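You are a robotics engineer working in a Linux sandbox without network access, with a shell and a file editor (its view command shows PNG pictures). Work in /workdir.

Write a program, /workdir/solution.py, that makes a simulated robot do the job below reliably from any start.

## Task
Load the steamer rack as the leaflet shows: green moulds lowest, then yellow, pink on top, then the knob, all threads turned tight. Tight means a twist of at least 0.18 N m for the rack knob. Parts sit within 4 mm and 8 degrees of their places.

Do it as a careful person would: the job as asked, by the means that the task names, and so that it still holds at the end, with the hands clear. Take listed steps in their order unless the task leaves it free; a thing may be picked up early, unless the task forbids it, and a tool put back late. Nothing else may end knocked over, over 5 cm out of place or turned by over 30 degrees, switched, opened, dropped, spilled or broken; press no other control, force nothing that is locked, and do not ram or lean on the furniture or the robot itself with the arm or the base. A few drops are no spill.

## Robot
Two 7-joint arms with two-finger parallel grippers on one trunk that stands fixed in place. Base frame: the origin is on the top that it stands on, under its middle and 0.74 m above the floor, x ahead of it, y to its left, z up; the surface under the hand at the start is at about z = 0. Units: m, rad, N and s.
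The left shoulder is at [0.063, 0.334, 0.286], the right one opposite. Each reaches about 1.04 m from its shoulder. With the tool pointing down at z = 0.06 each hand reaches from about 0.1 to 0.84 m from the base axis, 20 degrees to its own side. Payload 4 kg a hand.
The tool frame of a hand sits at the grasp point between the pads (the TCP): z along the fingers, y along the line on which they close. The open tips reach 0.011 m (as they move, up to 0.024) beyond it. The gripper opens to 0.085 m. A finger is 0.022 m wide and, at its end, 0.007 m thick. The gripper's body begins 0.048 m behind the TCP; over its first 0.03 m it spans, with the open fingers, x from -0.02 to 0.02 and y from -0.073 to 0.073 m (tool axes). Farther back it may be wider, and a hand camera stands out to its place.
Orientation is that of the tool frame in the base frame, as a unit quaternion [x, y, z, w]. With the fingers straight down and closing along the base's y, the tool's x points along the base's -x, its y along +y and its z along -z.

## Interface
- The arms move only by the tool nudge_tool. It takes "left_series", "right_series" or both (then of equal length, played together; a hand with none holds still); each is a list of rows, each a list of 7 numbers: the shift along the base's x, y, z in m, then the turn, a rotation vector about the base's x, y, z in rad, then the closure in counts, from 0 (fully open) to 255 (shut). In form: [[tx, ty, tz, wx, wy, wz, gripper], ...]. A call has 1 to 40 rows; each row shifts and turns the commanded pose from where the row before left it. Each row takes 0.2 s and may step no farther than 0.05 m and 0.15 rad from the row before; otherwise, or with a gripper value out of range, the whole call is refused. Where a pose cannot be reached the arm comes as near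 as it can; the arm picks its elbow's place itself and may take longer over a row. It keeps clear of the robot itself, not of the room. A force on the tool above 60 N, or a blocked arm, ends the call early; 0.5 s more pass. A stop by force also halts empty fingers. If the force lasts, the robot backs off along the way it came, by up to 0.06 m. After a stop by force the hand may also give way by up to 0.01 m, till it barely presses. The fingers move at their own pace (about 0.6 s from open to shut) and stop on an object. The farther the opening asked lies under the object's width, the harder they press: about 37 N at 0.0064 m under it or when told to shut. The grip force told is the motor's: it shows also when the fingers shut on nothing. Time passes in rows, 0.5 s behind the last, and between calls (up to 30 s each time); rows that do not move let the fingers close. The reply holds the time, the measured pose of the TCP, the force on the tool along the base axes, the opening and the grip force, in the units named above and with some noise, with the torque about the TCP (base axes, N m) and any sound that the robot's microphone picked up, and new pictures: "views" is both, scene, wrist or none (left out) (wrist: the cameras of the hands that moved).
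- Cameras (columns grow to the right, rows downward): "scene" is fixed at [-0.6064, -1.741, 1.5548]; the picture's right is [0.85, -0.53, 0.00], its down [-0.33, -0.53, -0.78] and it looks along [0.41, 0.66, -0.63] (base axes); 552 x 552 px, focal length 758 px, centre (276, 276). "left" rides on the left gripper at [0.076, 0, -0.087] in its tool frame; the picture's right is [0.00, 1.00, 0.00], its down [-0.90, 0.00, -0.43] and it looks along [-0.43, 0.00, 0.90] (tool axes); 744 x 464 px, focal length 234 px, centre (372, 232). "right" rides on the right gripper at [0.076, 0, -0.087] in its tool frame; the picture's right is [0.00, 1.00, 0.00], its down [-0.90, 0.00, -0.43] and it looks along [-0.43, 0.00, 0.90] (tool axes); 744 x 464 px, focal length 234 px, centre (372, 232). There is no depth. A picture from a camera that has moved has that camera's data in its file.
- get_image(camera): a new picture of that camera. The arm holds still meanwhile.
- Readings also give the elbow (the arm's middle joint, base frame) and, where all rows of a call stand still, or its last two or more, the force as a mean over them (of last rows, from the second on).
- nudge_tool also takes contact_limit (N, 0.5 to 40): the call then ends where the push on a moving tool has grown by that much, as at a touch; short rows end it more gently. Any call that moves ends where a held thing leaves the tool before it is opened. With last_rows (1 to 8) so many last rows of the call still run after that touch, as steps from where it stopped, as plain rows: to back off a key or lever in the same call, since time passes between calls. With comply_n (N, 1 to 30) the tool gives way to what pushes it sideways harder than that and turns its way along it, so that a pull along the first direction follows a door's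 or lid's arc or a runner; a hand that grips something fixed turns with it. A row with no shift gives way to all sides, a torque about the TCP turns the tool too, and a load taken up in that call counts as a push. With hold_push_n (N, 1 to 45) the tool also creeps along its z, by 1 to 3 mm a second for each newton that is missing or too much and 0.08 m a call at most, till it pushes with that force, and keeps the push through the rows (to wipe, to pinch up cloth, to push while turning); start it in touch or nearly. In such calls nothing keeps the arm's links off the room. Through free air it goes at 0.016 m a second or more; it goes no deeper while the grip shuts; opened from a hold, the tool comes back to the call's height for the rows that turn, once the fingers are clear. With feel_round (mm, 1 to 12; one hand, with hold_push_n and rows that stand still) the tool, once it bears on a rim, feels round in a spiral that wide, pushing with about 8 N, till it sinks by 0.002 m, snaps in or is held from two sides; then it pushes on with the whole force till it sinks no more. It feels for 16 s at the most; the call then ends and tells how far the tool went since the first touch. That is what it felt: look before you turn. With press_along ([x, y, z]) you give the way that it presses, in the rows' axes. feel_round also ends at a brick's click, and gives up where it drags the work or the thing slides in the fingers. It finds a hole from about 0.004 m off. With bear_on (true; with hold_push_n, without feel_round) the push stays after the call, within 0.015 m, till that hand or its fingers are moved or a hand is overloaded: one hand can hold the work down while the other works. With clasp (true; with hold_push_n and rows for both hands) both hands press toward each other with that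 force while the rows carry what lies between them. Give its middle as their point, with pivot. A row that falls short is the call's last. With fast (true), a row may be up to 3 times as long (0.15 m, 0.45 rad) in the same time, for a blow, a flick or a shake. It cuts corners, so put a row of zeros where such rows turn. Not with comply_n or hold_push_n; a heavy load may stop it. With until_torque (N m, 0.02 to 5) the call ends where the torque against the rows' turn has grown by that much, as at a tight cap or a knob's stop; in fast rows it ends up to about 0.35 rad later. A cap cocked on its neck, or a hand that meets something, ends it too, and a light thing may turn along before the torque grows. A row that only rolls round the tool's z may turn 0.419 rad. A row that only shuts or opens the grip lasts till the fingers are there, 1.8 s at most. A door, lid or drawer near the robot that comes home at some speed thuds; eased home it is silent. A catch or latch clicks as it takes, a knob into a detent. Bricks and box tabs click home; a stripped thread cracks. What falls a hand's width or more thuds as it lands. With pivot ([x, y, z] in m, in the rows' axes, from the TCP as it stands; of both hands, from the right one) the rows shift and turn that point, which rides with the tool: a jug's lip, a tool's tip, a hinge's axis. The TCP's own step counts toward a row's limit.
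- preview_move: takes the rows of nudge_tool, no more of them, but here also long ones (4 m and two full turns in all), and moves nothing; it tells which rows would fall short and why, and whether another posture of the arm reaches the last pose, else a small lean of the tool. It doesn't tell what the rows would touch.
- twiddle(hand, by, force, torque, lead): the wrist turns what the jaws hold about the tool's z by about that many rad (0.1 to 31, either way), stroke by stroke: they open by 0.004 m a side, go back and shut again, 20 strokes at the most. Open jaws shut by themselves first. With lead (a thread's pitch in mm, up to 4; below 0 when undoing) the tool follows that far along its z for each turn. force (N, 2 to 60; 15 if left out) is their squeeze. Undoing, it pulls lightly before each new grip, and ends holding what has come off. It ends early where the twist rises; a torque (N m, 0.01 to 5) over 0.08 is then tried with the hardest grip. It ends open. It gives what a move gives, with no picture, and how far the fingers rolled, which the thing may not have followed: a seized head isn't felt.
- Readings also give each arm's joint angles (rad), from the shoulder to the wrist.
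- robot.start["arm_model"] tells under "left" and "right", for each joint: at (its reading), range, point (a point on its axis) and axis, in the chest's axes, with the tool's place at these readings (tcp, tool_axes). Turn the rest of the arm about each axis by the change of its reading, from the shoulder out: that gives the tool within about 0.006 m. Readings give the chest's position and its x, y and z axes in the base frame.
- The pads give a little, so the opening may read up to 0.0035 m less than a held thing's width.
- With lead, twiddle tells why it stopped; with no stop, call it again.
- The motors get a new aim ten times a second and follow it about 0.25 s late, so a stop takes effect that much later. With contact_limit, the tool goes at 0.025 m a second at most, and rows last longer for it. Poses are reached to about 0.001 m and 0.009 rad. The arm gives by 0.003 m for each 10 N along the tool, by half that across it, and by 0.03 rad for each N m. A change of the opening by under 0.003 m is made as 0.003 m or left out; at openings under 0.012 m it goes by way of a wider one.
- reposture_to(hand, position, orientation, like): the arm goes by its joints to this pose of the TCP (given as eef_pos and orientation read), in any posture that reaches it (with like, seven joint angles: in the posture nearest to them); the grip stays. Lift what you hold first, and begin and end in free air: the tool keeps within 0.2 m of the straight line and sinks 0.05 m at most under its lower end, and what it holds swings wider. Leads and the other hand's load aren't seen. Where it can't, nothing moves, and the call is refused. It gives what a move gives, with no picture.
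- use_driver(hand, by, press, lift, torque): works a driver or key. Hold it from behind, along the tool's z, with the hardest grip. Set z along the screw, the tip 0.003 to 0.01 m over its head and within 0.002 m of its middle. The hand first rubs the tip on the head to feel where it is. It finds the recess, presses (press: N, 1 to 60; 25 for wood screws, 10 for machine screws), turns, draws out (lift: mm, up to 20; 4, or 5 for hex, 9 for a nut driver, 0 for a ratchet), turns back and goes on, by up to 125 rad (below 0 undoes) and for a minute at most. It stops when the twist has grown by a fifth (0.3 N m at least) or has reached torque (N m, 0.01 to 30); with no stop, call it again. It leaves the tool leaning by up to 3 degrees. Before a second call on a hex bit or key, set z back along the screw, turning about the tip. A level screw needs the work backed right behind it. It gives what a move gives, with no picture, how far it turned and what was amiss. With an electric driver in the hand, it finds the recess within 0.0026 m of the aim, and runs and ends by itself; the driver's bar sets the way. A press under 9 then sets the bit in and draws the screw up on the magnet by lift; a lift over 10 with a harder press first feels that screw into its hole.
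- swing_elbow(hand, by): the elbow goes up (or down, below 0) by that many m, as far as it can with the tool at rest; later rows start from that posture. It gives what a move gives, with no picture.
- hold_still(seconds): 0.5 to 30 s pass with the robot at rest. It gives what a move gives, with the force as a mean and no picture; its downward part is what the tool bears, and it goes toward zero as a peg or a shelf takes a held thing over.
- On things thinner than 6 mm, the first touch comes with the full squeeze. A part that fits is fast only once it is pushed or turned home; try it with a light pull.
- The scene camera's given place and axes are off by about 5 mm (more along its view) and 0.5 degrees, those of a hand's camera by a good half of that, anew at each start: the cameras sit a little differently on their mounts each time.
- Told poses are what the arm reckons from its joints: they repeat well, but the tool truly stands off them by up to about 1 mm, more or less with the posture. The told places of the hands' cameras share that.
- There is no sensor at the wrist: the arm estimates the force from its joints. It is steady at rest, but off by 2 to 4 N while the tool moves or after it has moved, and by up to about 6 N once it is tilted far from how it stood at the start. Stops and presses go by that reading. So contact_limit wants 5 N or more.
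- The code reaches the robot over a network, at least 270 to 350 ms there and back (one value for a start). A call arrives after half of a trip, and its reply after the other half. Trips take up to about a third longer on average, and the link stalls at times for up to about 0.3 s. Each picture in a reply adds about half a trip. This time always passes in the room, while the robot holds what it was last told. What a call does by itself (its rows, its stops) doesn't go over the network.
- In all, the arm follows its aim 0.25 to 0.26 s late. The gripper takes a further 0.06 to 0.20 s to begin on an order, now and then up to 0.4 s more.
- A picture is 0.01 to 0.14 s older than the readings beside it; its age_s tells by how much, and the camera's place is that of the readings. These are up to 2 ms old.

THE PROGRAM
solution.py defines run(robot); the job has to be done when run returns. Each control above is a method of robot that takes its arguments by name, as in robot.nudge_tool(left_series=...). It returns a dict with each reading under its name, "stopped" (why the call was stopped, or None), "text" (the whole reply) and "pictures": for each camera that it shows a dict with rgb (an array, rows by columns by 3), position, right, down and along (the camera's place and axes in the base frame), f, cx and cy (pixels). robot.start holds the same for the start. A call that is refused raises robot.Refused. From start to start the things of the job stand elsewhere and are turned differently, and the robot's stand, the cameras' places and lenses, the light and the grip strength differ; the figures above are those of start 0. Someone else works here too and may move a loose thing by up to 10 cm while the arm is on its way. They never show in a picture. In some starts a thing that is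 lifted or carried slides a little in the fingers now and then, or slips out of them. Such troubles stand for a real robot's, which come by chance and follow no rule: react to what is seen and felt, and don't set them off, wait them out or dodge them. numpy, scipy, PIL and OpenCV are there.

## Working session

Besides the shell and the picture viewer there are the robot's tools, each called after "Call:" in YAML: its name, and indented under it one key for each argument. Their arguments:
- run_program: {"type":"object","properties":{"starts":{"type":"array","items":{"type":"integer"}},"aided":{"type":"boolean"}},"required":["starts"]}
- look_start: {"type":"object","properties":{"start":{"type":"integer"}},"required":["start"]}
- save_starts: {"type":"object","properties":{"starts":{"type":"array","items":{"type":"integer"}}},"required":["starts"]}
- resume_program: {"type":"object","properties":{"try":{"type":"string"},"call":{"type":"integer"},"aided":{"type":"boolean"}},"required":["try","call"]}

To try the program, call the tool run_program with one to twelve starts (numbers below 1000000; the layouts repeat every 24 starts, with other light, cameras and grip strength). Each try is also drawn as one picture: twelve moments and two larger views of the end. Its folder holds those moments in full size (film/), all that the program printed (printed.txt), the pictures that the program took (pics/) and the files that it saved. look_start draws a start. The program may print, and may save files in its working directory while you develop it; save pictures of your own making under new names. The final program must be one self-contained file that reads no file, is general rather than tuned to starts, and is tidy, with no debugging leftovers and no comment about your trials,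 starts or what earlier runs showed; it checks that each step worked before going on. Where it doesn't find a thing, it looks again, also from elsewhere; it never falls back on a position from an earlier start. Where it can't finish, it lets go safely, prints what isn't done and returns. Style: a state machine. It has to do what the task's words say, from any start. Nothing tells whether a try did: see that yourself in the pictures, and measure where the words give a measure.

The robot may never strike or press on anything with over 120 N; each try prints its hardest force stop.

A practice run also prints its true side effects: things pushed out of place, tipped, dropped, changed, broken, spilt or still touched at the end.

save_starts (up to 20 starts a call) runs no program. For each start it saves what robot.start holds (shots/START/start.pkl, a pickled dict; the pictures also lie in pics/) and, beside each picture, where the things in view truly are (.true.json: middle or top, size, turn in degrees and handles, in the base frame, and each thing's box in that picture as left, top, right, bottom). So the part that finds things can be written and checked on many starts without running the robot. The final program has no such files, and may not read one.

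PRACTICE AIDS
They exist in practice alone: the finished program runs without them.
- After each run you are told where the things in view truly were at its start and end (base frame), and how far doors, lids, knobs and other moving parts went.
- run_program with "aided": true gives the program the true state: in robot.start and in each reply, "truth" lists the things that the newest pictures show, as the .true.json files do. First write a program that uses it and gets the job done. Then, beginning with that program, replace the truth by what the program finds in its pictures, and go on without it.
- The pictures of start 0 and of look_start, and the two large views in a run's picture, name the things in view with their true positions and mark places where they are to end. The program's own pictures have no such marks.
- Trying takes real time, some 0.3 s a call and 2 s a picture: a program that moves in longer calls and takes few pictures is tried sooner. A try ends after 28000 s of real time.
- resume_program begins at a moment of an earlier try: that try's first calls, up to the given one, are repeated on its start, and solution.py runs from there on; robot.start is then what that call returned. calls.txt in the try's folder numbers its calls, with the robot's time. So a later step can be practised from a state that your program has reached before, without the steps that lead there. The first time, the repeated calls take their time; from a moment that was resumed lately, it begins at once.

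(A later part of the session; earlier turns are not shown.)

```bash
cd /workdir; cat src/b_kin.py
```

```text
# ---------------------------------------------------------------------------------- kinematics

class Kinematics:
    """One arm's chain.  All methods take whole arrays of postures or poses."""

    def __init__(self, model, chest):
        self.at = np.array(model["at"])
        self.low, self.high = np.array(model["range"]).T
        points, axes = np.array(model["point"]) + chest, np.array(model["axis"])
        axes /= length(axes)[:, None]
        self.hinges = np.stack([np.c_[points, np.ones(7)], np.c_[axes, np.zeros(7)]], -1)
        self.twists = np.zeros((7, 4, 4))
        self.twists[:, :3, :3] = cross(np.eye(3), axes[:, None])
        self.twists[:, :3, 3] = cross(points, axes)
        self.tool = np.r_[np.c_[np.array(model["tool_axes"]).T, model["tcp"] + chest], [(0, 0, 0, 1)]]
        joints, axes, tcp, self.upright_tool = self.forward(np.zeros(7))
        self.sense = np.sign(axes.sum(1))
        self.shoulder = np.r_[joints[0, :2], joints[1, 2]]
        self.upper, self.fore, self.reach = np.diff(np.r_[joints[[1, 3, 5], 2], tcp[2]])

    def forward(self, q):
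        """Joint points, joint axes, TCP and tool axes."""
        angle = (q - self.at)[..., None, None]
        frames = np.eye(4) + np.sin(angle) * self.twists + (1 - np.cos(angle)) * (self.twists @ self.twists)
        for i in range(1, 7):
            frames[..., i, :, :] = frames[..., i - 1, :, :] @ frames[..., i, :, :]
        hinges, tool = frames @ self.hinges, frames[..., 6, :3, :] @ self.tool
        return hinges[..., :3, 0], hinges[..., :3, 1], tool[..., 3], tool[..., :3]

    def jacobian(self, q):
        """The tool's motion for each joint (7 by 6), the elbow's rise for each, TCP and tool axes."""
        joints, hinges, tcp, tool = self.forward(q)
        rise = cross(hinges, joints[..., 3:4, :] - joints)[..., 2] * (np.arange(7) < 3)
        return np.concatenate([cross(hinges, tcp[..., None, :] - joints), hinges], -1), rise, tcp, tool

    def step(self, q, position, axes):
        """The least joint change towards a tool pose, as the arm itself makes it; the miss before it;
        and the joint change that lifts the elbow most with the tool at rest."""
        jacobian, rise, tcp, tool = self.jacobian(q)
        miss = np.concatenate([position - tcp, 0.5 * cross(transposed(tool), transposed(axes)).sum(-2)], -1)
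        wanted = np.concatenate([miss[..., None], transposed(jacobian) @ rise[..., None]], -1)
        change = jacobian @ np.linalg.solve(transposed(jacobian) @ jacobian + 1e-6 * np.eye(6), wanted)
        return q + change[..., 0], length(miss), rise - change[..., 1]

    def follow(self, q, poses):
        """The postures that rows along these poses lead through; NaN once the arm falls short."""
        track = []
        for position, axes in zip(poses[:, :3], tool_axes(poses)):
            moved = self.step(self.step(q, position, axes)[0], position, axes)[0]
            q = np.where(np.abs(moved - q).max(-1, keepdims=True) < 0.5, moved, np.nan)
            track.append(q)
        return np.array(track)

    def swings(self, q, leeway):
        """The postures on the elbow's way down and on its way up, with the tool at rest.

        They are NaN near the top of its circle: it stops short of it, and might leave it either way."""
        _, _, position, axes = self.forward(q)
        way, least_rate = np.array([[-1.0], [1.0]]), np.array([[0.02], [0.034]]) - 0.03 * leeway
        q, track, going, before = np.stack([q, q]), [], True, 0
        for _ in range(14):
            q, _, lift = self.step(q, position, axes)
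            rate = length(lift)
            free = lift * (way / (rate + 1e-9))[..., None]
            going = going & (rate > least_rate) & ((free * before).sum(-1) >= 0)
            track.append(np.where(going[..., None], q, np.nan))
            q, before = q + 0.17 * free, free
        return np.array(track)

    def agility(self, q):
        """How far a posture is from those in which the hand cannot move in some direction."""
        jacobian = self.jacobian(q)[0]
        return np.sqrt(np.abs(np.linalg.eigvalsh(transposed(jacobian) @ jacobian)[..., 0]))

    def postures(self, poses):
        """For each pose, postures over a range of elbow places; NaN where there is none."""
        position, axes = poses[:, None, :3], tool_axes(poses)[:, None]
        span = position - self.reach * axes[..., 2] - self.shoulder
        far = length(span)[..., None]
        along = (self.upper ** 2 - self.fore ** 2 + far ** 2) / (2 * far)
        side = cross(span, UP)
        side /= length(side)[..., None] + 1e-9
        swivel = np.radians(np.arange(-96, 97, 12))[:, None]
        ring = np.cos(swivel) * cross(side, span / far) + np.sin(swivel) * side
        elbow = span / far * along + np.sqrt(np.maximum(self.upper ** 2 - along ** 2, 0)) * ring
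        q1, q2 = bearing(elbow), np.arccos(np.clip(elbow[..., 2] / length(elbow), -1, 1))
        frame = turn(2, q1) @ turn(1, q2)
        fore = (transposed(frame) @ (span - elbow)[..., None])[..., 0]
        q3, q4 = bearing(fore), np.arccos(np.clip(fore[..., 2] / length(fore), -1, 1))
        rest = transposed(frame @ turn(2, q3) @ turn(1, q4)) @ axes @ self.upright_tool.T
        q5, q6 = bearing(rest[..., 2]), np.arccos(np.clip(rest[..., 2, 2], -1, 1))
        q7 = np.arctan2(rest[..., 2, 1], -rest[..., 2, 0])
        q = np.stack([q1, q2, q3, q4, q5, q6, q7], -1) * self.sense
        moved = self.step(q, position, axes)[0]
        return np.where(np.abs(moved - q).max(-1, keepdims=True) < 0.3, moved, np.nan)

    def slack(self, q):
        """The angle that each joint has left to its limit; the elbow may go closer to being folded."""
        return np.minimum(q - self.low, self.high + 0.1 * (np.arange(7) == 3) - q)

    def elbow_height(self, q):
        return self.forward(q)[0][..., 3, 2]

    def links(self, q):
        """Balls (x, y, z, radius) that cover upper arm and forearm, and the tool's pose."""
        joints, _, tcp, tool = self.forward(q)
        shoulder, elbow, wrist = (joints[..., i, None, :] for i in (1, 3, 5))
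        centres = np.concatenate([shoulder + np.array([[0.4], [0.6], [0.8], [1]]) * (elbow - shoulder),
                                  elbow + np.array([[0.25], [0.5], [0.75], [1]]) * (wrist - elbow)], -2)
        radii = np.broadcast_to([0.05, 0.05, 0.055, 0.065, 0.052, 0.048, 0.048, 0.055], centres.shape[:-1])
        return np.concatenate([centres, radii[..., None]], -1), tcp, tool


# ------------------------------------------------------------------------- the hand's own shape

CAMERA = np.array([0.076, 0.0, -0.087])              # tool frame
FULLY_OPEN = 0.085
PAD_HALF_WIDTH = 0.011
WRIST_BALLS = np.array([(0, 0, -0.25, 0.047), (0, 0, -0.2, 0.047), (0, 0, -0.145, 0.043),
                        (0.055, 0.025, -0.17, 0.025), (0.055, -0.025, -0.17, 0.025)])
BRACKET_BALLS = np.array([(0.077, 0, -0.1, 0.022), (-0.04, 0, -0.105, 0.024)])


def finger_reach(opening):
    """How far the finger tips stand beyond the TCP: they swing out as they close."""
    return math.sqrt(0.057 ** 2 - (opening / 2 - 0.005) ** 2) - 0.0321


def finger_balls(opening):
    """Balls (x, y, z, radius) in the tool frame that cover the fingers and the palm."""
    pad, tip = opening / 2, finger_reach(opening)
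    balls = [(x, pad + 0.004, tip - z, 0.004) for x in (-0.0075, 0, 0.0075)
             for z in (0.0035, 0.011, 0.019, 0.027, 0.035)]
    balls += [(0, pad + 0.008, tip - z, 0.007) for z in (0.011, 0.021, 0.031)]
    for x in (-0.011, 0, 0.011):
        balls += [(x, pad + y, tip - 0.044, 0.009) for y in (0.009, 0.022)]
        balls += [(x, y, z, 0.008) for y, z in np.linspace((pad + 0.008, tip - 0.053), (0.014, -0.08), 4)]
    for x in (-0.005, 0.005):
        balls += [(x, y, z, 0.01) for y, z in np.linspace((pad + 0.028, tip - 0.052), (0.062, -0.072), 3)]
    balls += [(0, 0.008, -0.06, 0.013), (0, 0.024, -0.076, 0.014), (0, 0.042, -0.084, 0.013)]
    balls = np.array(balls)
    return np.vstack([balls, balls * (1, -1, 1, 1)])


def carried(balls, position, axes):
    """Tool-frame balls in the base frame, for any number of tool poses."""
    centres = position[..., None, :] + balls[:, :3] @ transposed(axes)
    return np.concatenate([centres, np.broadcast_to(balls[:, 3:], centres.shape[:-1] + (1,))], -1)


# ------------------------------------------------------------------------------------ the room

FAR = 0.06                                           # gaps wider than this need not be exact


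def post_gap(balls, posts):
    """Each ball's distance from the nearest upright cylinder (x, y, radius, bottom, top)."""
    x, y, z, size = np.moveaxis(balls, -1, 0)
    gap = np.full(x.shape, FAR)
    for *middle, radius, bottom, top in posts:
        over = np.maximum(z - top, bottom - z)
        near = over - size < FAR
        if near.any():
            out, over = np.sqrt((x[near] - middle[0]) ** 2 + (y[near] - middle[1]) ** 2) - radius, over[near]
            apart = np.where((out > 0) & (over > 0), np.sqrt(out ** 2 + over ** 2), np.maximum(out, over))
            gap[near] = np.minimum(gap[near], apart - size[near])
    return gap


def ball_gap(balls, others):
    """Each ball's distance from the nearest of the others."""
    squares = ((balls[..., :3] ** 2).sum(-1)[..., None] + (others[..., None, :, :3] ** 2).sum(-1)
               - 2 * balls[..., :3] @ transposed(others[..., :3]))
    return (np.sqrt(np.abs(squares)) - others[..., None, :, 3]).min(-1) - balls[..., 3]


class Room:
    """The shelf overhead, the two walls, the leaflet and the robot's camera mast.

    Until the trays have been seen, walls and leaflet are taken to be as near as they can be."""
    SHELF_UNDERSIDE = 0.688
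    MAST = ((0.04, 0, 0.025, 0, 1.2), (0, 0, 0.06, 0, 0.15), (0.06, 0, 0.045, 0.13, 0.19),
            (-0.05, 0, 0.05, 0.13, 0.2))
    CLUTTER = 0.06                                   # nothing loose on the table is higher
    TRAY_PLACES = np.array([(-0.047, -0.083), (-0.047, 0), (0.094, 0.083)])     # of the plates; x and y each sorted

    def __init__(self):
        self.shelf_front, self.back_wall, self.side_wall = 0.255, 0.64, 0.41
        self.leaflet_front, self.leaflet_side = 0.39, -0.08

    def fit_round(self, parts):
        """Widens the room by what is seen: the plates' tray stands in its corner, beside the leaflet."""
        plates = np.sort([part.xy for part in parts if part.kind == "plate"], axis=0)
        if len(plates):
            x, y = (plates - self.TRAY_PLACES[-len(plates):]).min(0)
            self.shelf_front = max(self.shelf_front, x)
            self.back_wall = max(self.back_wall, x + 0.37)
            self.side_wall = max(self.side_wall, y + 0.31)
            self.leaflet_front = max(self.leaflet_front, x + 0.133)
            self.leaflet_side = min(self.leaflet_side, (plates - self.TRAY_PLACES[:len(plates)])[:, 1].max() - 0.37)

    def gap(self, balls):
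        x, y, z, radius = np.moveaxis(balls, -1, 0)
        before, below = self.shelf_front - x, self.SHELF_UNDERSIDE - z
        shelf = np.where((before > 0) & (below > 0), np.hypot(before, below), np.maximum(before, below))
        leaflet = np.maximum.reduce([0.89 * (self.leaflet_front + 0.5 * z - x), z - 0.27, y - self.leaflet_side])
        nearest = np.minimum.reduce([shelf, leaflet, self.back_wall - x, self.side_wall - y])
        return np.minimum(nearest - radius, post_gap(balls, self.MAST))
```

```bash
cd /workdir; cat src/c_arm.py
```

```text
# ------------------------------------------------------------------------------- moving an arm

ARM_MARGIN = 0.012                                   # least distance of a link from anything
JOINT_MARGIN = 0.22                                  # least angle left to a joint limit
LEAST_AGILITY = 0.055
AMPLE = 0.7                                          # more ease than this is no better
SWING_COST = 0.04
CRUISE = ROD_TOP + 0.055                             # the empty hand travels at least this high
COURSES = ("round", "wide", "straight")
PARKING = {"left": ((0.28, 0.5), (0.34, 0.29), (0.27, 0.3)), "right": ((0.13, -0.61), (0.1, -0.56))}

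# An elbow cannot be swung over the top of its circle, but rolling the hand (+, -) pushes it over.
# There is room for that at the hub (h), and closer in (i) a shoulder that bends backwards comes right.
# Out of a dead end the hand goes back (b) the way it came.
MANOEUVRES = "+ - h b h+ h- i +h -h bh bb bbh ih ih+ ih- +h+ +h- -h+ -h- bh+ bh- +i -i bi bbb".split()
HUB_BEARING = {"left": -0.7, "right": -1.3}
HUB_DISTANCE = {"h": 0.3, "i": 0.2}


@dataclass
class Reach:
    """Postures that the arm can be in at the end of some legs, each with what it costs to get
    there and the rise of the elbow before each leg."""
    q: np.ndarray
    cost: np.ndarray
    rises: np.ndarray

    def take(self, which):
        return Reach(self.q[which], self.cost[which], self.rises[which])

    def thinned(self):
        """Without the postures that are close to a cheaper one."""
        kept, left = [], np.argsort(self.cost)
        while len(left):
            kept.append(left[0])
            left = left[length(self.q[left] - self.q[left[0]]) > 0.14]
        return self.take(kept)


@dataclass
class Way:
    """Legs for the hand from where it stands, the pose that they end in, and the arm's postures there."""
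    legs: list
    end: np.ndarray
    reach: Reach

    @property
    def roll(self):
        return self.reach.q[self.reach.cost.argmin(), 6]


def legs_of(path):
    """Cuts a path of the hand into short legs, between which the elbow may be swung."""
    poses = resample(path, 0.035, 0.15)
    cuts = np.linspace(0, len(poses) - 1, math.ceil((len(poses) - 1) / 5) + 1).round().astype(int)
    return [poses[a:b + 1] for a, b in zip(cuts, cuts[1:])]


def upright_midway(path):
    """The same path with the hand held upright in its middle, where it then rolls more easily."""
    return np.c_[path[:, :4], path[:, 4] * np.clip(np.abs(np.linspace(-2.5, 2.5, len(path))) - 1, 0, 1)]


def strain(ease):
    return np.maximum(AMPLE - ease, 0) ** 2


class Arm:
    """One arm: its readings, its clearance in the room, and its moves.

    The hand goes exactly along the rows that it is given, while the elbow drifts along.  The shelf
    is too low for the elbow, so it is swung aside, with the hand at rest, wherever that is needed."""

    def __init__(self, robot, side, readings, room):
        self.robot, self.side, self.readings, self.room = robot, side, readings, room
        self.kin = Kinematics(robot.start["arm_model"][side], np.array(robot.start["chest position"]))
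        self.column = (*self.kin.shoulder[:2], 0.05, 0, 0.34)
        self.other = None
        self.aim = self.position, self.axes          # the commanded pose
        self.closure = 0
        self.mount = np.zeros(6)                     # the camera's true place on its mount
        self.trail = []                              # the legs that it has come by
        self.known_detours = None                    # these hold till an arm moves

    @property
    def q(self):
        return np.array(self.readings[self.side + "_joint angles"])

    @property
    def position(self):
        return np.array(self.readings[self.side + "_eef_pos"])

    @property
    def axes(self):
        return Rotation.from_quat(self.readings[self.side + "_orientation"]).as_matrix()

    @property
    def opening(self):
        return self.readings[self.side + "_opening"]

    @property
    def pose(self):
        """The commanded pose as (x, y, z, azimuth, tilt)."""
        position, axes = self.aim
        azimuth = bearing(axes[:, 1]) - math.pi / 2
        return np.r_[position, azimuth, math.atan2(-axes[:2, 2] @ heading(azimuth), -axes[2, 2])]

    def holds(self, width):
        return self.readings[self.side + "_finger_force"] > 6 and abs(self.opening - width) < 0.008

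    # -- clearance

    def outline(self):
        """A few balls that cover the whole arm as it stands now."""
        links, tcp, tool = self.kin.links(self.q)
        hand = np.vstack([WRIST_BALLS, BRACKET_BALLS, (0, 0.035, -0.06, 0.045), (0, -0.035, -0.06, 0.045),
                          (0, 0, -0.01, 0.055)])
        return np.vstack([links, carried(hand, tcp, tool)])

    def surroundings_gap(self, balls, posts):
        return np.minimum.reduce([self.room.gap(balls), ball_gap(balls, self.other.outline()),
                                  post_gap(balls, [self.column, self.other.column, *posts])])

    def eases(self, q, posts):
        """How freely each joint and each piece of arm and wrist stands in these postures.

        Below 0 a margin is broken."""
        valid = np.isfinite(q).all(-1)
        links, tcp, tool = self.kin.links(q[valid])
        wrist = carried(WRIST_BALLS, tcp, tool)
        gaps = self.surroundings_gap(np.concatenate([links, wrist], -2), [post for post in posts if post[4] > 0.1])
        gaps[:, :8] = np.minimum(gaps[:, :8], links[..., 2] - links[..., 3] - Room.CLUTTER)
        gaps[:, 8:] = np.minimum(gaps[:, 8:], ball_gap(wrist, links[:, :3]))
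        slack = self.kin.slack(q[valid]) - JOINT_MARGIN
        untangled = np.minimum(slack[:, [2, 4]].min(1) / 1.4, AMPLE + q[valid, 1] * self.kin.sense[1])
        eases = np.full(valid.shape + (9 + gaps.shape[1],), -10.0)
        eases[valid] = np.c_[slack / 0.25, np.maximum(untangled, 0.2),
                             (self.kin.agility(q[valid]) - LEAST_AGILITY) / 0.06, (gaps - ARM_MARGIN) / 0.03]
        return eases

    def standing_ease(self, poses, posts):
        """The ease at each pose with the best place of the elbow, however the rolling joints are wound."""
        return np.delete(self.eases(self.kin.postures(poses), posts), [0, 2, 4, 6, 7], -1).min(-1).max(-1)

    def hand_gap(self, poses, opening, posts, load=()):
        """The clearance of the fingers, and of what they hold, at each pose."""
        balls = np.vstack([finger_balls(opening), BRACKET_BALLS, *load])
        return self.surroundings_gap(carried(balls, poses[..., :3], tool_axes(poses)), posts).min(-1)

    # -- planning

    def here(self):
        return Reach(self.q[None], np.zeros(1), np.zeros((1, 0)))

    def rehearse(self, reach, legs, posts, leeway=0.0):
        """Plays legs through on the model, with every swing before each; None if there is no way.

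        What stands too tight at the outset may stay so for the first legs, but get no worse."""
        outset = np.minimum(self.eases(reach.q, posts).max(0) - 0.05 + leeway, 0)
        for count, leg in enumerate(legs):
            least = outset * (count < 2) - leeway
            swung = self.kin.swings(reach.q, leeway)[1:]
            eases = self.eases(swung, posts)
            free = np.logical_and.accumulate((eases >= least).all(-1))
            origin, swung = np.nonzero(free)[2], swung[free]
            rises = self.kin.elbow_height(swung) - self.kin.elbow_height(reach.q)[origin]
            costs = SWING_COST + 0.1 * np.abs(rises) + 0.2 * np.maximum.accumulate(strain(eases.min(-1)))[free]
            worth = np.abs(rises) > 0.012
            origin = np.r_[np.arange(len(reach.q)), origin[worth]]
            reach = Reach(np.vstack([reach.q, swung[worth]]), reach.cost[origin] + np.r_[0 * reach.cost, costs[worth]],
                          np.column_stack([reach.rises[origin], np.r_[0 * reach.cost, rises[worth]]])).thinned()
            track = self.kin.follow(reach.q, leg)
            eases = self.eases(track, posts)
            reach.q, reach.cost = track[-1], reach.cost + 0.005 * len(leg) + strain(eases.min(-1)).mean(0)
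            reach = reach.take((eases >= least).all((0, 2)))
            if len(reach.q) == 0:
                return None
        return reach

    def bearing_change(self, start, end):
        """By how much the arm turns about its column between two places."""
        return bearing(end[:2] - self.kin.shoulder[:2]) - bearing(start[:2] - self.kin.shoulder[:2])

    def winding(self, twist):
        """About how far the last joint turns, if the hand is turned by this much against the arm."""
        return -self.kin.sense[6] * twist

    def path(self, start, end, level, ramp, course):
        """A path of the hand between two poses: straight, round the arm's column, or wider round it.

        Over the share `ramp` of the way at each end the hand goes to and from the level."""
        share = np.linspace(0, 1, 10)
        path = start + share[:, None] * (end - start)
        if course != "straight":
            column = self.kin.shoulder[:2]
            radius = np.interp(share, (0, 1), length(path[[0, -1], :2] - column))
            radius += 0.09 * np.sin(math.pi * share) * (course == "wide")
            angle = bearing(start[:2] - column) + share * self.bearing_change(start, end)
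            path[:, :2] = column + radius[:, None] * heading(angle)
        path[:, 2] = np.interp(share, (0, ramp, 1 - ramp, 1), (start[2], level, level, end[2])) if ramp else level
        return np.vstack([start, path, end])

    def extended(self, way, end, posts):
        """A way of the empty hand, taken on to a pose; or None."""
        start, level = way.end, max(CRUISE, (way.end[2] + end[2]) / 2)
        least_gap = min(ARM_MARGIN, self.hand_gap(start, self.opening, posts) - 0.002)
        least_ease = min(0, self.eases(way.reach.q, posts).min(-1).max())
        paths = [self.path(start, end, level, ramp, course) for ramp in (1 / 3, 0) for course in COURSES]
        if abs(end[3] - start[3] - self.bearing_change(start, end)) > 1 and min(start[4], end[4]) > 0.2:
            paths = [variant for path in paths for variant in (upright_midway(path), path)]
        likely = (path for path in paths if self.hand_gap(resample(path, 0.015, 0.1), self.opening, posts).min() >= least_gap
                  and self.standing_ease(path[2:-2], posts).min() >= least_ease)
        for path in islice(likely, 2 if way.legs else 3):
            reach = self.rehearse(way.reach, legs_of(path), posts)
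            if reach:
                return Way(way.legs + legs_of(path), end, reach)
        return None

    def manoeuvred(self, way, name, posts):
        """A way, taken on by the last letter of a manoeuvre; or None."""
        end = np.r_[way.end[:2], max(way.end[2], CRUISE), way.end[3], 0]
        if name[-1] == "b":
            path = np.vstack([way.end, *(leg[::-1] for leg in self.trail[::-1][3 * len(name) - 3:3 * len(name)])])
            path[:, 3] = np.unwrap(path[:, 3])
            clear = len(path) > 1 and self.hand_gap(resample(path, 0.015, 0.1), self.opening, posts).min() > 0.005
            reach = clear and self.rehearse(way.reach, legs_of(path), posts, leeway=0.1)
            return Way(way.legs + legs_of(path), path[-1], reach) if reach else None
        if name[-1] in HUB_DISTANCE:
            end[:3] = *(self.kin.shoulder[:2] + HUB_DISTANCE[name[-1]] * heading(HUB_BEARING[self.side])), CRUISE
            end[3] += self.bearing_change(way.end, end) - self.winding(way.roll)
        else:
            end[3] += 1.6 if name[-1] == "+" else -1.6
        return self.extended(way, end, posts)

    def detours(self, posts):
        """Ways to begin a journey with: none at first, then ever longer manoeuvres."""
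        found = {"": Way([], self.pose, self.here())}
        yield found[""]
        for name in MANOEUVRES:
            found[name] = found.get(name[:-1]) and self.manoeuvred(found[name[:-1]], name, posts)
            if found[name]:
                yield found[name]

    def ways(self, end, posts, count):
        """Ways of the empty hand to a pose, either way round for the wrist, over this many detours."""
        if self.known_detours is None:
            self.known_detours = tee(self.detours(posts), 1)[0]
        for detour in islice(copy(self.known_detours), count + 1):
            unturned = detour.end[3] + self.bearing_change(detour.end, end)
            rolls = {by: abs(detour.roll + self.winding(by)) for by in wrap(end[3] - unturned) + TAU * np.arange(-1, 2)}
            for by in sorted(rolls, key=rolls.get):
                way = rolls[by] < 3.8 and self.extended(detour, np.r_[end[:3], unturned + by, end[4]], posts)
                if way:
                    yield way

    def anyhow_at(self, pose, posts):
        """All postures at a pose, for an arm that might be anywhere beforehand; or None."""
        q = self.kin.postures(pose[None])[0]
        q = wrap(np.vstack([q, q * (1, -1, 1, 1, 1, 1, 1) + (math.pi, 0, math.pi, 0, 0, 0, 0)]))
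        if self.q[5] * self.kin.sense[5] < 0:        # the wrist is bent the other way
            q = wrap(q * (1, 1, 1, 1, 1, -1, 1) + (0, 0, 0, 0, math.pi, 0, math.pi))
        q = q[self.eases(q, posts).min(-1) >= 0]
        return Reach(q, np.zeros(len(q)), np.zeros((len(q), 0))) if len(q) else None

    # -- moves

    def call(self, control, **arguments):
        self.known_detours = self.other.known_detours = None
        try:
            self.readings.update(control(**arguments))
        except self.robot.Refused as refusal:
            raise Trouble(f"the {self.side} arm refused a move: {refusal}") from refusal
        if self.readings["stopped"]:
            self.aim = self.position, self.axes
        return self.readings["stopped"]

    def rows(self, poses):
        positions = np.vstack([self.aim[0], poses[:, :3]])
        axes = np.concatenate([self.aim[1][None], tool_axes(poses)])
        turns = Rotation.from_matrix(axes[1:] @ transposed(axes[:-1])).as_rotvec()
        return [[*map(float, row), self.closure] for row in np.hstack([np.diff(positions, axis=0), turns])]

    def glide(self, *corners, step=0.03, swing=0.13, **options):
        """Moves the tool through these poses; gives the reason if it was stopped on the way."""
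        corners = np.vstack([self.pose, *corners])
        corners[:, 3] = np.unwrap(corners[:, 3])
        poses = resample(corners, step, swing, ease=True)[1:]
        for piece in np.array_split(poses, math.ceil(len(poses) / 40)):
            rows = self.rows(piece)
            self.aim = piece[-1, :3], tool_axes(piece[-1])
            stopped = self.call(self.robot.nudge_tool, **{self.side + "_series": rows}, **options)
            if stopped:
                return stopped
        return None

    def move(self, *corners, **options):
        """A glide through free air, which has to arrive."""
        stopped = self.glide(*corners, **options)
        if stopped or length(self.position - self.aim[0]) > 0.006:
            self.aim = self.position, self.axes
            raise Trouble(f"the {self.side} hand did not arrive: {stopped or 'it fell short'}")

    def swing(self, rise):
        if self.call(self.robot.swing_elbow, hand=self.side, by=float(rise + math.copysign(0.003, rise))):
            raise Trouble(f"the {self.side} elbow was stopped: {self.readings['stopped']}")

    def go(self, legs, posts, ahead=()):
        """Goes along these legs, and leaves the elbow where it is needed for the legs ahead."""
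        legs, swings = list(legs), 0
        while legs or ahead:
            reach = (self.rehearse(self.here(), [*legs, *ahead], posts, leeway=0.15)
                     or self.rehearse(self.here(), [*legs, *ahead], posts, leeway=0.35))
            if reach is None or swings > 4:
                raise Trouble(f"the {self.side} arm has no room to go on")
            rises = reach.rises[(reach.cost + 0.05 * swings * (reach.rises[:, 0] != 0)).argmin()]
            if rises[0]:
                self.swing(rises[0])
                swings += 1
            elif legs:
                count = min(np.r_[np.flatnonzero(rises), len(legs), 4])
                self.move(*(leg[1:] for leg in legs[:count]))
                self.trail += legs[:count]
                legs, swings = legs[count:], 0
            else:
                break

    def set_opening(self, opening):
        self.closure = int(np.clip(round(255 * (1 - opening / FULLY_OPEN)), 0, 255))
        self.call(self.robot.nudge_tool, **{self.side + "_series": [[0.0] * 6 + [self.closure]]})

    def twiddle(self, by, lead):
        """Turns what is between the fingers clockwise; gives the reason if it ended early."""
        stopped = self.call(self.robot.twiddle, hand=self.side, by=by, lead=lead)
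        self.aim = self.position, self.axes
        return stopped

    def rise(self, posts):
        """Lifts the hand straight up, clear of the parts round it."""
        pose = self.pose
        top = max([Room.CLUTTER] + [top for x, y, radius, _, top in posts if length(pose[:2] - (x, y)) < radius + 0.08])
        if pose[2] < top + 0.04:
            self.glide(raised(pose, top + 0.04 - pose[2]), contact_limit=15)

    def shot(self):
        return Shot(self, self.robot.get_image(camera=self.side)["pictures"][self.side])

    # -- places to stand

    def stand_at(self, poses, posts, dislike):
        """Takes the empty hand to the least disliked of these poses that it finds a way to."""
        ease = np.minimum(self.standing_ease(poses, posts), (self.hand_gap(poses, self.opening, posts) - ARM_MARGIN) / 0.03)
        order = [k for k in np.argsort(dislike + 2 * strain(ease)) if ease[k] >= 0]
        for count, candidates in ((0, 4), (len(MANOEUVRES), 10)):
            for pose in poses[order[:candidates]]:
                for way in self.ways(pose, posts, count):
                    return self.go(way.legs, posts)
        raise Trouble(f"the {self.side} arm finds no way to where it should stand")

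    def stand_over(self, eye, azimuth, posts):
        """Brings the camera to this point, looking down, with the hand near this azimuth."""
        poses = np.array([(0, 0, 0, azimuth + by, tilt) for by in np.arange(12) * TAU / 12 for tilt in (0.1, 0.3)])
        poses[:, :3] = eye - tool_axes(poses) @ CAMERA
        self.stand_at(poses, posts, np.abs(wrap(poses[:, 3] - azimuth)))

    def park(self, posts):
        """Folds the arm away to its own side of the table."""
        places = np.array(PARKING[self.side])
        if length(places - self.position[:2]).min() > 0.02 or self.position[2] < CRUISE - 0.02:
            start = self.pose
            poses = np.array([(*place, CRUISE, start[3] + self.bearing_change(start, place) + by, 0)
                              for place in places for by in (0, 0.7, -0.7, 1.4, -1.4)])
            self.stand_at(poses, posts, 0.1 * np.arange(len(poses)))
```

```bash
cd /workdir; cat src/d_vision.py src/e_fit.py
```

```text
# ------------------------------------------------------------------------------------ pictures

class Shot:
    """A hand camera's picture, and which of its pixels the robot itself does not hide."""

    def __init__(self, arm, picture):
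        self.arm = arm
        self.origin = np.array(picture["position"])
        self.frame = Rotation.from_matrix(np.column_stack([picture[k] for k in ("right", "down", "along")])).as_matrix()
        self.focal, self.centre = picture["f"], np.array([picture["cx"], picture["cy"]]) - 0.5
        self.rgb = cv2.GaussianBlur(np.asarray(picture["rgb"], np.float32), (0, 0), 0.7)
        self.clear = np.ones(self.rgb.shape[:2], np.uint8)
        self.hide(carried(finger_balls(arm.opening), arm.position, arm.axes))
        self.hide([(x, y, z, radius) for x, y, radius, bottom, top in (arm.column, arm.other.column, *Room.MAST)
                   for z in np.arange(bottom, min(top, self.origin[2]), radius / 2)])
        self.rgb *= 170 / np.percentile(self.rgb[self.clear > 0].max(-1), 70)

    def camera(self, mount=None):
        mount = self.arm.mount if mount is None else mount
        return self.origin + self.frame @ mount[:3], self.frame @ Rotation.from_rotvec(mount[3:]).as_matrix()

    @property
    def eye(self):
        return self.camera()[0]

    def project(self, points, mount=None):
        eye, frame = self.camera(mount)
        rays = (points - eye) @ frame
        return self.centre + self.focal * rays[..., :2] / np.maximum(rays[..., 2:], 1e-3)

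    def hide(self, balls):
        around = heading(np.arange(12) * TAU / 12)
        for ball in np.asarray(balls):
            ray = ball[:3] - self.eye
            if ray @ self.frame[:, 2] > 1.5 * ball[3]:
                across = np.linalg.svd(ray[None])[2][1:]
                rim = self.project(ball[:3] + 1.1 * ball[3] * around @ across)
                cv2.fillConvexPoly(self.clear, np.int32(np.clip(np.round(rim), -5000, 5000)), 0)

    def read(self, pixels):
        """Colours at a 2-D array of pixel places, and whether they are in sight."""
        pixels = np.float32(np.clip(pixels, -5000, 5000))
        return (cv2.remap(self.rgb, pixels, None, cv2.INTER_LINEAR, borderMode=cv2.BORDER_REPLICATE),
                cv2.remap(self.clear, pixels, None, cv2.INTER_NEAREST) > 0)

    def colours(self, xy, z, radii):
        """The colours on level circles, by radius and by 36 bearings; NaN where hidden."""
        points = xy + np.multiply.outer(radii, heading(np.arange(36) * TAU / 36))
        rgb, seen = self.read(self.project(np.dstack([points, np.full(points.shape[:2], z)])))
        return np.where(seen[..., None], rgb, np.nan)


# -------------------------------------------------------------------------------- finding parts

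ROUND_EDGES = {"plate": (0.007, (0.075,)), "foot": (0.0075, (0.069,)), "mould": (0.037, (0.025,)),
               "knob": (0.04, (0.0175,)), "spacer": (0.027, (0.011, 0.0056))}    # height and radii
WIDEST_VIEW = 1.15                                   # tangent of the angle from straight down


def roundness(shot, z, radii):
    """A map of how much of these level circles shows as an edge, for each place of their middle."""
    pixel = (shot.eye[2] - z) / shot.focal
    steps = np.arange(-round(WIDEST_VIEW * shot.focal), round(WIDEST_VIEW * shot.focal) + 1) * pixel
    grid = np.dstack(np.meshgrid(shot.eye[0] + steps, shot.eye[1] + steps))
    rgb, seen = shot.read(shot.project(np.dstack([grid, np.full(grid.shape[:2], z)])))
    seen = np.float32(cv2.erode(np.uint8(seen), np.ones((3, 3), np.uint8)))
    dx, dy = (cv2.Sobel(rgb, cv2.CV_32F, *order) / 8 for order in ((1, 0), (0, 1)))
    xx, yy, xy = (np.einsum("ijk,ijk->ij", a, b) for a, b in ((dx, dx), (dy, dy), (dx, dy)))
    weight = seen / (xx + yy + 40)
    half = int(max(radii) / pixel) + 5
    offsets = np.dstack(np.meshgrid(*[np.arange(-half, half + 1)] * 2))
    rings = [np.exp(-0.5 * ((length(offsets) - radius / pixel) / 0.9) ** 2) for radius in radii]
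    ring = sum(ring / ring.sum() for ring in rings) / len(rings)
    score = (cv2.filter2D((xx - yy) * weight, -1, ring * np.cos(2 * bearing(offsets)))
             + cv2.filter2D(2 * xy * weight, -1, ring * np.sin(2 * bearing(offsets))))
    return grid, score / np.maximum(cv2.filter2D(seen, -1, ring, borderType=cv2.BORDER_CONSTANT), 0.75)


def colour_name(rgb):
    """The name of the colour that nearly all of these samples have, if there is one."""
    rgb = rgb[np.isfinite(rgb).all(-1)]
    if len(rgb) < 30:
        return ""
    hue, saturation, _ = cv2.cvtColor(np.float32(rgb[None]), cv2.COLOR_RGB2HSV)[0].T
    even = (saturation > 0.12) & (np.abs(saturation - np.median(saturation)) < 0.08)
    for name, middle, spread in (("green", 105, 38), ("yellow", 47, 19), ("pink", 345, 38)):
        if np.mean(even & (np.abs(wrap(hue - middle, 360)) < spread)) > 0.75:
            return name
    return ""


def hole_pattern(shot, xy, z):
    """How plainly three dark holes show round this place, and the bearing of one of them."""
    grey = shot.colours(xy, z, (0.036, 0.046, 0.056)).mean(-1)
    if np.isfinite(grey).mean() < 0.5:
        return 0.0, 0.0
    wave = np.nanmean((np.nanmean(grey) - grey) * np.exp(3j * np.arange(36) * TAU / 36))
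    return abs(wave) / np.nanmean(grey), np.angle(wave) / 3


def identify(shot, kind, xy):
    """The part, if what lies inside a round edge at this place looks like one of its kind."""
    z = ROUND_EDGES[kind][0]
    if kind == "mould":
        colour = colour_name(shot.colours(xy, z, (0.005, 0.011, 0.017)))
        return Part(kind, xy, TRAY_FLOOR, colour=colour) if colour else None
    if kind == "knob":
        fits = colour_name(shot.colours(xy, z, (0.004, 0.009, 0.014))) == "pink"
        return Part(kind, xy, TRAY_FLOOR / 2) if fits else None
    if kind == "spacer":
        bore, top = shot.colours(xy, z, (0.002, 0.0083)).mean(-1)
        return Part(kind, xy, TRAY_FLOOR / 2) if np.mean(top > 1.1 * bore.mean()) > 0.8 else None
    strength, yaw = hole_pattern(shot, xy, z)
    if kind == "plate":
        return Part(kind, xy, TRAY_FLOOR, yaw) if strength > 0.2 else None
    return Part(kind, xy) if strength < 0.15 else None


def detect(shot, least):
    """The parts on the table that a picture seems to show, each with its score, best first."""
    found = []
    for kind, (z, radii) in ROUND_EDGES.items():         # a part covers those of the kinds after it
        grid, score = roundness(shot, z, radii)
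        peaks = (score > least) & (score >= cv2.dilate(score, np.ones((15, 15), np.uint8)))
        for value, xy in sorted(zip(score[peaks], grid[peaks]), key=lambda peak: -peak[0]):
            covered = any(length(xy - part.xy) < RADIUS[part.kind] + RADIUS[kind] / 2
                          and known > min(value - 0.15, 0.55) for known, part in found)
            part = None if covered else identify(shot, kind, xy)
            if part:
                found.append((value, part))
    return sorted(found, key=lambda entry: -entry[0])


# ------------------------------------------------------------------------------ measuring parts

def circle(radius, z, count, brighter=0, at=(0.0, 0.0), far_only=False):
    """Rows for the points of a level circle: place, outward direction, brighter side, far_only.

    `brighter` is 1 for outside, -1 for inside and 0 if unknown.  A circle that is `far_only`
    shows as an edge only where it faces away from the camera."""
    outward = heading(np.arange(count) * TAU / count)
    return np.column_stack([at + radius * outward, np.tile(z, count), outward,
                            np.tile((0, brighter, far_only), (count, 1))])


def plate_circles():
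    rows = [circle(RADIUS["plate"], SHEET, 60, -1), circle(BORE_RADIUS, HEIGHT["plate"], 12)]
    for angle in np.arange(3) * TAU / 3:
        rows.append(circle(HOLE_RADIUS, SHEET, 24, 1, HOLE_OFFSET * heading(angle)))
        rows += [circle(VENT_RADIUS, SHEET, 6, 1, out * heading(angle + TAU / 6 + by)) for out, by in VENTS]
    return np.vstack(rows)


CIRCLES = {"plate": plate_circles(), "foot": circle(0.069, 0.0075, 120), "mould": circle(0.025, 0.034, 60),
           "knob": np.vstack([circle(0.0161, 0.04, 60), circle(0.018, 0.038, 48, far_only=True)]),
           "spacer": np.vstack([circle(0.011, 0.0255, 36), circle(0.0056, 0.025, 24)])}


def placed(rows, state):
    """The points of these rows and their outward directions, for a state (x, y, base, yaw)."""
    spin = turn(2, state[3]).T
    return rows[:, :3] @ spin + state[:3], rows[:, 3:6] @ spin


def find_edges(shot, rows, state, window):
    """Looks across each point of a part's circles for the strongest edge within `window` pixels.

    Gives the rows that have one, its pixel, the way across it, and how many rows were in sight."""
    points, outward = placed(rows, state)
    pixels = shot.project(points)
    along = shot.project(points + 1e-4 * np.cross(UP, outward)) - pixels
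    across = along[:, ::-1] * (-1, 1) / (length(along)[:, None] + 1e-12)
    steps = np.arange(-window - 1, window + 1.01, 0.5)
    rgb, seen = shot.read(pixels[:, None] + steps[:, None] * across[:, None])
    slope = rgb[:, 2:] - rgb[:, :-2]
    strength = np.where(rows[:, 6:7] == 0, length(slope) / math.sqrt(3), rows[:, 6:7] * slope.mean(-1))
    best = (strength[:, 1:-1] * (1 - 0.5 * (steps[2:-2] / window) ** 2)).argmax(1) + 1
    before, peak, after = (strength[np.arange(len(rows)), best + k] for k in (-1, 0, 1))
    offset = steps[best + 1] + 0.25 * (before - after) / np.minimum(before - 2 * peak + after, -1e-6)
    rays = points - shot.eye
    in_sight = (seen.all(1) & (length(rays[:, :2]) < -WIDEST_VIEW * rays[:, 2])
                & ((rows[:, 7] == 0) | ((rays * outward).sum(1) > 0)))
    good = in_sight & (peak > 4) & (peak >= np.maximum(before, after))
    return rows[good], (pixels + offset[:, None] * across)[good], across[good], in_sight.sum()


def fit(shots, parts, windows=(5, 3, 2), height=False, mount=False, circles=CIRCLES):
    """Moves the parts to where their circles match the edges in the pictures.

    With `height` their heights are fitted too, and with `mount` the camera's place on the hand.
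    Gives for each part the share of its points in sight that lie on an edge."""
    arm = shots[0].arm
    free = np.array([1, 1, height, 1])
    for window in windows:
        states = np.array([(*part.xy, part.base, part.yaw) for part in parts])
        edges = [(shot, k, *find_edges(shot, circles[part.kind], states[k], window))
                 for shot in shots for k, part in enumerate(parts)]
        edges = [entry for entry in edges if entry[-1] > 10]

        def misses(change):
            moved = states + change[6:].reshape(-1, 4) * free
            camera = arm.mount + change[:6] if mount else None
            return [((shot.project(placed(rows, moved[k])[0], camera) - pixels) * across).sum(1)
                    for shot, k, rows, pixels, across, _ in edges]

        stiffness = np.r_[np.full(6, 30), np.ravel([(10, 10, 100, 1 if part.kind == "plate" else 1e5) for part in parts])]
        change = least_squares(lambda x: np.concatenate(misses(x) + [x * stiffness]), np.zeros(len(stiffness)),
                               loss="soft_l1", f_scale=window / 8, x_scale=1e-3, max_nfev=8).x
        left_over = misses(change)
        for part, state in zip(parts, states + change[6:].reshape(-1, 4) * free):
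            part.xy, part.base, part.yaw = state[:2], state[2], state[3]
        if mount:
            arm.mount = arm.mount + change[:6]
    matched, in_sight = np.zeros((2, len(parts)))
    for (_, k, *_, count), miss in zip(edges, left_over):
        matched[k] += np.sum(np.abs(miss) < 1.2)
        in_sight[k] += count
    return matched / np.maximum(in_sight, 24)


def sight_plate(shot, plate, within):
    """Finds a plate at its known height near its known place; gives it as seen, or None."""
    grid, score = roundness(shot, plate.base + SHEET, (RADIUS["plate"],))
    score[length(grid - plate.xy) > within] = 0
    if score.max() < 0.3:
        return None
    seen = replace(plate, xy=grid[np.unravel_index(score.argmax(), score.shape)])
    fit([shot], [seen], (3, 2), circles={"plate": circle(RADIUS["plate"], SHEET, 90, -1)})

    def vents(yaw):
        places = [out * heading(yaw + TAU / 6 + k * TAU / 3 + by) for k in range(3) for out, by in VENTS]
        grey = np.array([shot.colours(seen.xy + place, seen.base + SHEET, (0.0005, 0.0045)).mean((1, 2)) for place in places])
        return np.nansum(np.clip(grey[:, 1] - grey[:, 0], -30, 30))

    seen.yaw = max(plate.yaw + np.radians(np.arange(-60, 60, 2)), key=vents)
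    return seen if fit([shot], [seen], (3, 2))[0] > 0.35 else None


def sight_rod(shot, xy, within=0.0035):
    """The middle of the rod's tip, which shows from above as a disc in a thin dark ring; or None."""
    steps = np.arange(-within, within, 0.0001)
    places = np.dstack(np.meshgrid(xy[0] + steps, xy[1] + steps, ROD_TOP)).reshape(-1, 1, 3)
    around = np.column_stack([heading(np.arange(24) * TAU / 24), np.zeros(24)])
    disc, ring, outside = (shot.read(shot.project(places + radius * around))[0].mean(-1)
                           for radius in (0.003, 0.0044, 0.0057))
    contrast = (np.tanh((disc - ring) / 15) + 0.3 * np.tanh((outside - ring) / 15)).mean(1)
    return places[contrast.argmax(), 0, :2] if contrast.max() > 0.85 else None
```

```bash
cd /workdir; cat src/f_plan.py
```

```text
# ---------------------------------------------------------------------------- planning a transfer

WIDTH = {"mould": 0.052, "plate": 0.0235, "spacer": 0.022, "knob": 0.037}        # where it is gripped
GRIP_DEPTH = {"mould": 0.011, "plate": 0.0145, "spacer": 0.011, "knob": 0.015}    # finger tips below its top
PLAY = 0.016                                         # the fingers open by this much more than the width
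ANY_TILT = np.radians([10, 20, 30, 40, 50])
THREADING_TILT = np.radians([38])                    # the camera then looks down the bore, at the rod
RACK_TILTS = {"mould": ANY_TILT, "plate": THREADING_TILT, "spacer": THREADING_TILT, "knob": np.zeros(1)}
AZIMUTHS = np.radians(np.arange(-180, 180, 15))
HAND_MARGIN = 0.003
STROKE = 2.97                                        # how far the hand rolls at a time to turn the knob
LIFT = 0.07                                          # a carried part then clears all loose ones
OVER_ROD = ROD_TOP + 0.025


def posts_of(parts):
    """Upright cylinders (x, y, radius, bottom, top) that cover these parts."""
    posts = []
    for part in parts:
        if part.kind == "foot":
            posts.append((*part.xy, ROD_RADIUS, 0, ROD_TOP))
        elif part.kind == "plate":
            posts += [(*part.xy, HUB_RADIUS, 0, part.top), (*part.xy, RADIUS["plate"], -1, part.base - 0.005)]
        else:
            posts.append((*part.xy, RADIUS[part.kind], 0, part.top))
    return posts


def holes(plate):
    return plate.xy + HOLE_OFFSET * heading(plate.yaw + np.arange(3) * TAU / 3)


def seated_mould(plate, xy, colour):
    return Part("mould", xy, plate.base + MOULD_SEAT - HEIGHT["mould"], colour=colour)


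def grip_pose(part, azimuth, tilt):
    """The pose in which the pads bear on the top of this part's side."""
    azimuth, tilt = np.broadcast_arrays(azimuth, tilt)
    tip, depth = finger_reach(WIDTH[part.kind]), GRIP_DEPTH[part.kind]
    back = tip * np.sin(tilt) - np.minimum(2 / 3 * depth * np.tan(tilt), PAD_HALF_WIDTH * np.cos(tilt))
    z = part.top - depth + tip * np.cos(tilt) + PAD_HALF_WIDTH * np.sin(tilt)
    return np.concatenate([part.xy + back[..., None] * heading(azimuth), np.stack([z, azimuth, tilt], -1)], -1)


def grips(part, azimuths, tilts):
    return grip_pose(part, *np.meshgrid(azimuths, tilts)).reshape(-1, 5)


def sighting_pose(xy, pose):
    """This pose, moved sideways till the camera is straight above a place."""
    return np.r_[xy - (tool_axes(pose) @ CAMERA)[:2], pose[2:]]


def look_pose(part, grip):
    """Where the hand stops to look at a part before it takes it in this grip."""
    return sighting_pose(part.xy, raised(grip, 0.05))


def way_out(goal, place):
    """The pose above a place in which the finger tips are clear again."""
    return raised(place, max((OVER_ROD if goal.racked else 0) - goal.top + GRIP_DEPTH[goal.kind], 0.06))


def covering_balls(part):
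    if part.kind == "plate":
        balls = np.column_stack([0.066 * heading(np.arange(16) * TAU / 16), np.tile((0.01, 0.014), (16, 1))])
    else:
        balls = np.array([(0, 0, HEIGHT[part.kind] / 2, math.hypot(RADIUS[part.kind], HEIGHT[part.kind] / 2))])
    return balls + (*part.xy, part.base, 0)


def load_balls(part, grip):
    """Balls in the tool frame that cover the part when it is held in this grip."""
    balls = covering_balls(part)
    balls[:, :3] = (balls[:, :3] - grip[:3]) @ tool_axes(grip)
    return balls


@dataclass
class Transfer:
    """How one arm takes a part to its goal.  The poses are those of the hand."""
    arm: Arm
    part: Part
    goal: Part
    pick: np.ndarray
    carry: np.ndarray                                # from above the pick to above the place
    place: np.ndarray
    travel: list = None                              # legs to the look before the pick
    cost: float = np.inf

    def taking(self):
        """The leg from the look at the part till it is lifted."""
        look = look_pose(self.part, self.pick)
        return resample([look, raised(self.pick, look[2] - self.pick[2]), self.pick, self.carry[0]], 0.035, 0.15)

    def placing(self):
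        """The leg from above the place till the hand is clear again."""
        hover, place = self.carry[-1], self.place
        corners = [hover, place]
        if self.goal.kind == "knob" and self.goal.racked:
            corners = [hover, sighting_pose(self.goal.xy, hover), hover, place, turned(place, -STROKE), place]
        return resample(corners + [way_out(self.goal, place)], 0.035, 0.2)

    def legs(self):
        return [self.taking(), *legs_of(self.carry), self.placing()]


def carry_paths(arm, part, goal, pick, place):
    """Paths from above the pick to above the place, the lowest first."""
    lift = pick[2] - part.base
    low = OVER_ROD if goal.racked and goal.kind != "mould" else max(LIFT, goal.top + 0.027)
    for top, ramp in ((low, 4 / 9), (max(low, OVER_ROD), 1 / 3), (max(low, OVER_ROD), 0)):
        for course in COURSES:
            yield arm.path(raised(pick, LIFT - part.base), raised(place, top - goal.base), top + lift, ramp, course)


def grip_ease(arm, part, poses, posts):
    """How freely hand and arm can come down to each of these grips of a part."""
    descent = poses + np.linspace(0, 0.09, 7)[:, None, None] * (0, 0, 1, 0, 0)
    gap = np.minimum(arm.hand_gap(descent, WIDTH[part.kind] + PLAY, posts).min(0),
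                     arm.hand_gap(poses, WIDTH[part.kind], posts))
    ease = (gap - HAND_MARGIN) / 0.008
    roomy = ease >= 0
    if roomy.any():
        ease[roomy] = np.minimum(ease[roomy], arm.standing_ease(poses[roomy], posts))
    return ease


def grip_pairs(arm, part, goal, posts):
    """Pairs of a pick and a place that each have room, with a first guess at their cost."""
    tilts = RACK_TILTS[part.kind] if goal.racked else ANY_TILT
    keyed = part.kind == "plate"                     # the other parts may be turned at will
    picks, places = grips(part, AZIMUTHS, tilts), grips(goal, AZIMUTHS + (goal.yaw - part.yaw) * keyed, tilts)
    pick_ease, place_ease = grip_ease(arm, part, picks, posts), grip_ease(arm, goal, places, posts)
    looks = np.array([look_pose(part, pick) for pick in picks])
    pick_ease = np.minimum(pick_ease, arm.standing_ease(looks, posts))
    pick_ease[arm.hand_gap(looks, WIDTH[part.kind] + PLAY, posts) < ARM_MARGIN] = -1
    swing = arm.bearing_change(part.xy, goal.xy)
    pairs = []
    for i in np.flatnonzero(pick_ease >= 0):
        wound = wrap(arm.q[6] + arm.winding(picks[i, 3] - arm.pose[3] - arm.bearing_change(arm.pose, part.xy)))
        for j in np.flatnonzero((place_ease >= 0) & (places[:, 4] == picks[i, 4])):
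            twist = wrap(places[j, 3] - picks[i, 3] - swing)
            if keyed and abs(wrap(part.yaw + swing + twist - goal.yaw, TAU / 3)) > 0.01:
                continue
            for extra in (twist, twist - math.copysign(TAU, twist)):
                roll = wound + arm.winding(extra)
                rolls = [wound, roll] + [roll + arm.winding(-STROKE)] * (goal.kind == "knob" and goal.racked)
                cost = 0.05 * abs(extra) + 0.3 * picks[i, 4] + strain(pick_ease[i]) + strain(place_ease[j])
                guess = cost + 0.05 * abs(wound - arm.q[6]) + 0.4 * max(np.abs(rolls).max() - 2.3, 0)
                place = np.r_[places[j, :3], picks[i, 3] + swing + extra, places[j, 4]]
                pairs.append((guess, cost, (i, len(picks) + j), picks[i], place))
    return pairs


def plan_transfer(arm, part, goal, posts, patience, travel=True):
    """The best way found for this arm to take the part to its goal, or None.

    Without `travel`, the arm is taken to be at the part already, in whatever posture suits."""
    pairs, tried, ways, best = grip_pairs(arm, part, goal, posts), Counter(), {}, None
    while pairs and patience > 0:
        index = min(range(len(pairs)), key=lambda k: pairs[k][0] + 0.06 * sum(tried[end] for end in pairs[k][2]))
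        guess, cost, ends, pick, place = pairs.pop(index)
        if best and best.cost < guess + 0.9:
            break
        tried.update(ends)
        patience -= 4 if best else 1
        look, load = look_pose(part, pick), [load_balls(part, pick)]
        anyhow = arm.anyhow_at(look, posts)
        likely = (carry for carry in carry_paths(arm, part, goal, pick, place) if anyhow
                  and arm.hand_gap(resample(carry, 0.012, 0.1), WIDTH[part.kind], posts, load).min() >= 2 * HAND_MARGIN
                  and arm.standing_ease(carry, posts).min() >= 0)
        transfers = (Transfer(arm, part, goal, pick, carry, place) for carry in islice(likely, 2))
        transfer = next((each for each in transfers if arm.rehearse(anyhow, each.legs(), posts)), None)
        if transfer and not travel:
            return transfer
        if transfer:
            ways.setdefault(ends[0], tee(arm.ways(look, posts + posts_of([part]), len(MANOEUVRES)), 1)[0])
            for way in copy(ways[ends[0]]):
                if best and best.cost < cost + way.reach.cost.min():
                    break
                end = arm.rehearse(way.reach, transfer.legs(), posts)
                if end:
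                    transfer.travel, transfer.cost = way.legs, cost + end.cost.min()
                    best = transfer if best is None or transfer.cost < best.cost else best
                    break
    return best


def handiest_yaw(arm, foot, posts):
    """The turn of the plates in which this arm gets at all holes best; as drawn, if that will do."""
    def merit(yaw):
        plate = Part("plate", foot.xy, COLLAR_TOP, yaw)
        moulds = [seated_mould(plate, xy, "") for xy in holes(plate)]
        return min(AMPLE, *(grip_ease(arm, mould, grips(mould, AZIMUTHS, ANY_TILT), posts).max()
                            for mould in moulds)) - 0.3 * abs(yaw)
    return max(np.radians([0, 20, -20, 40, -40, 60]), key=merit)
```

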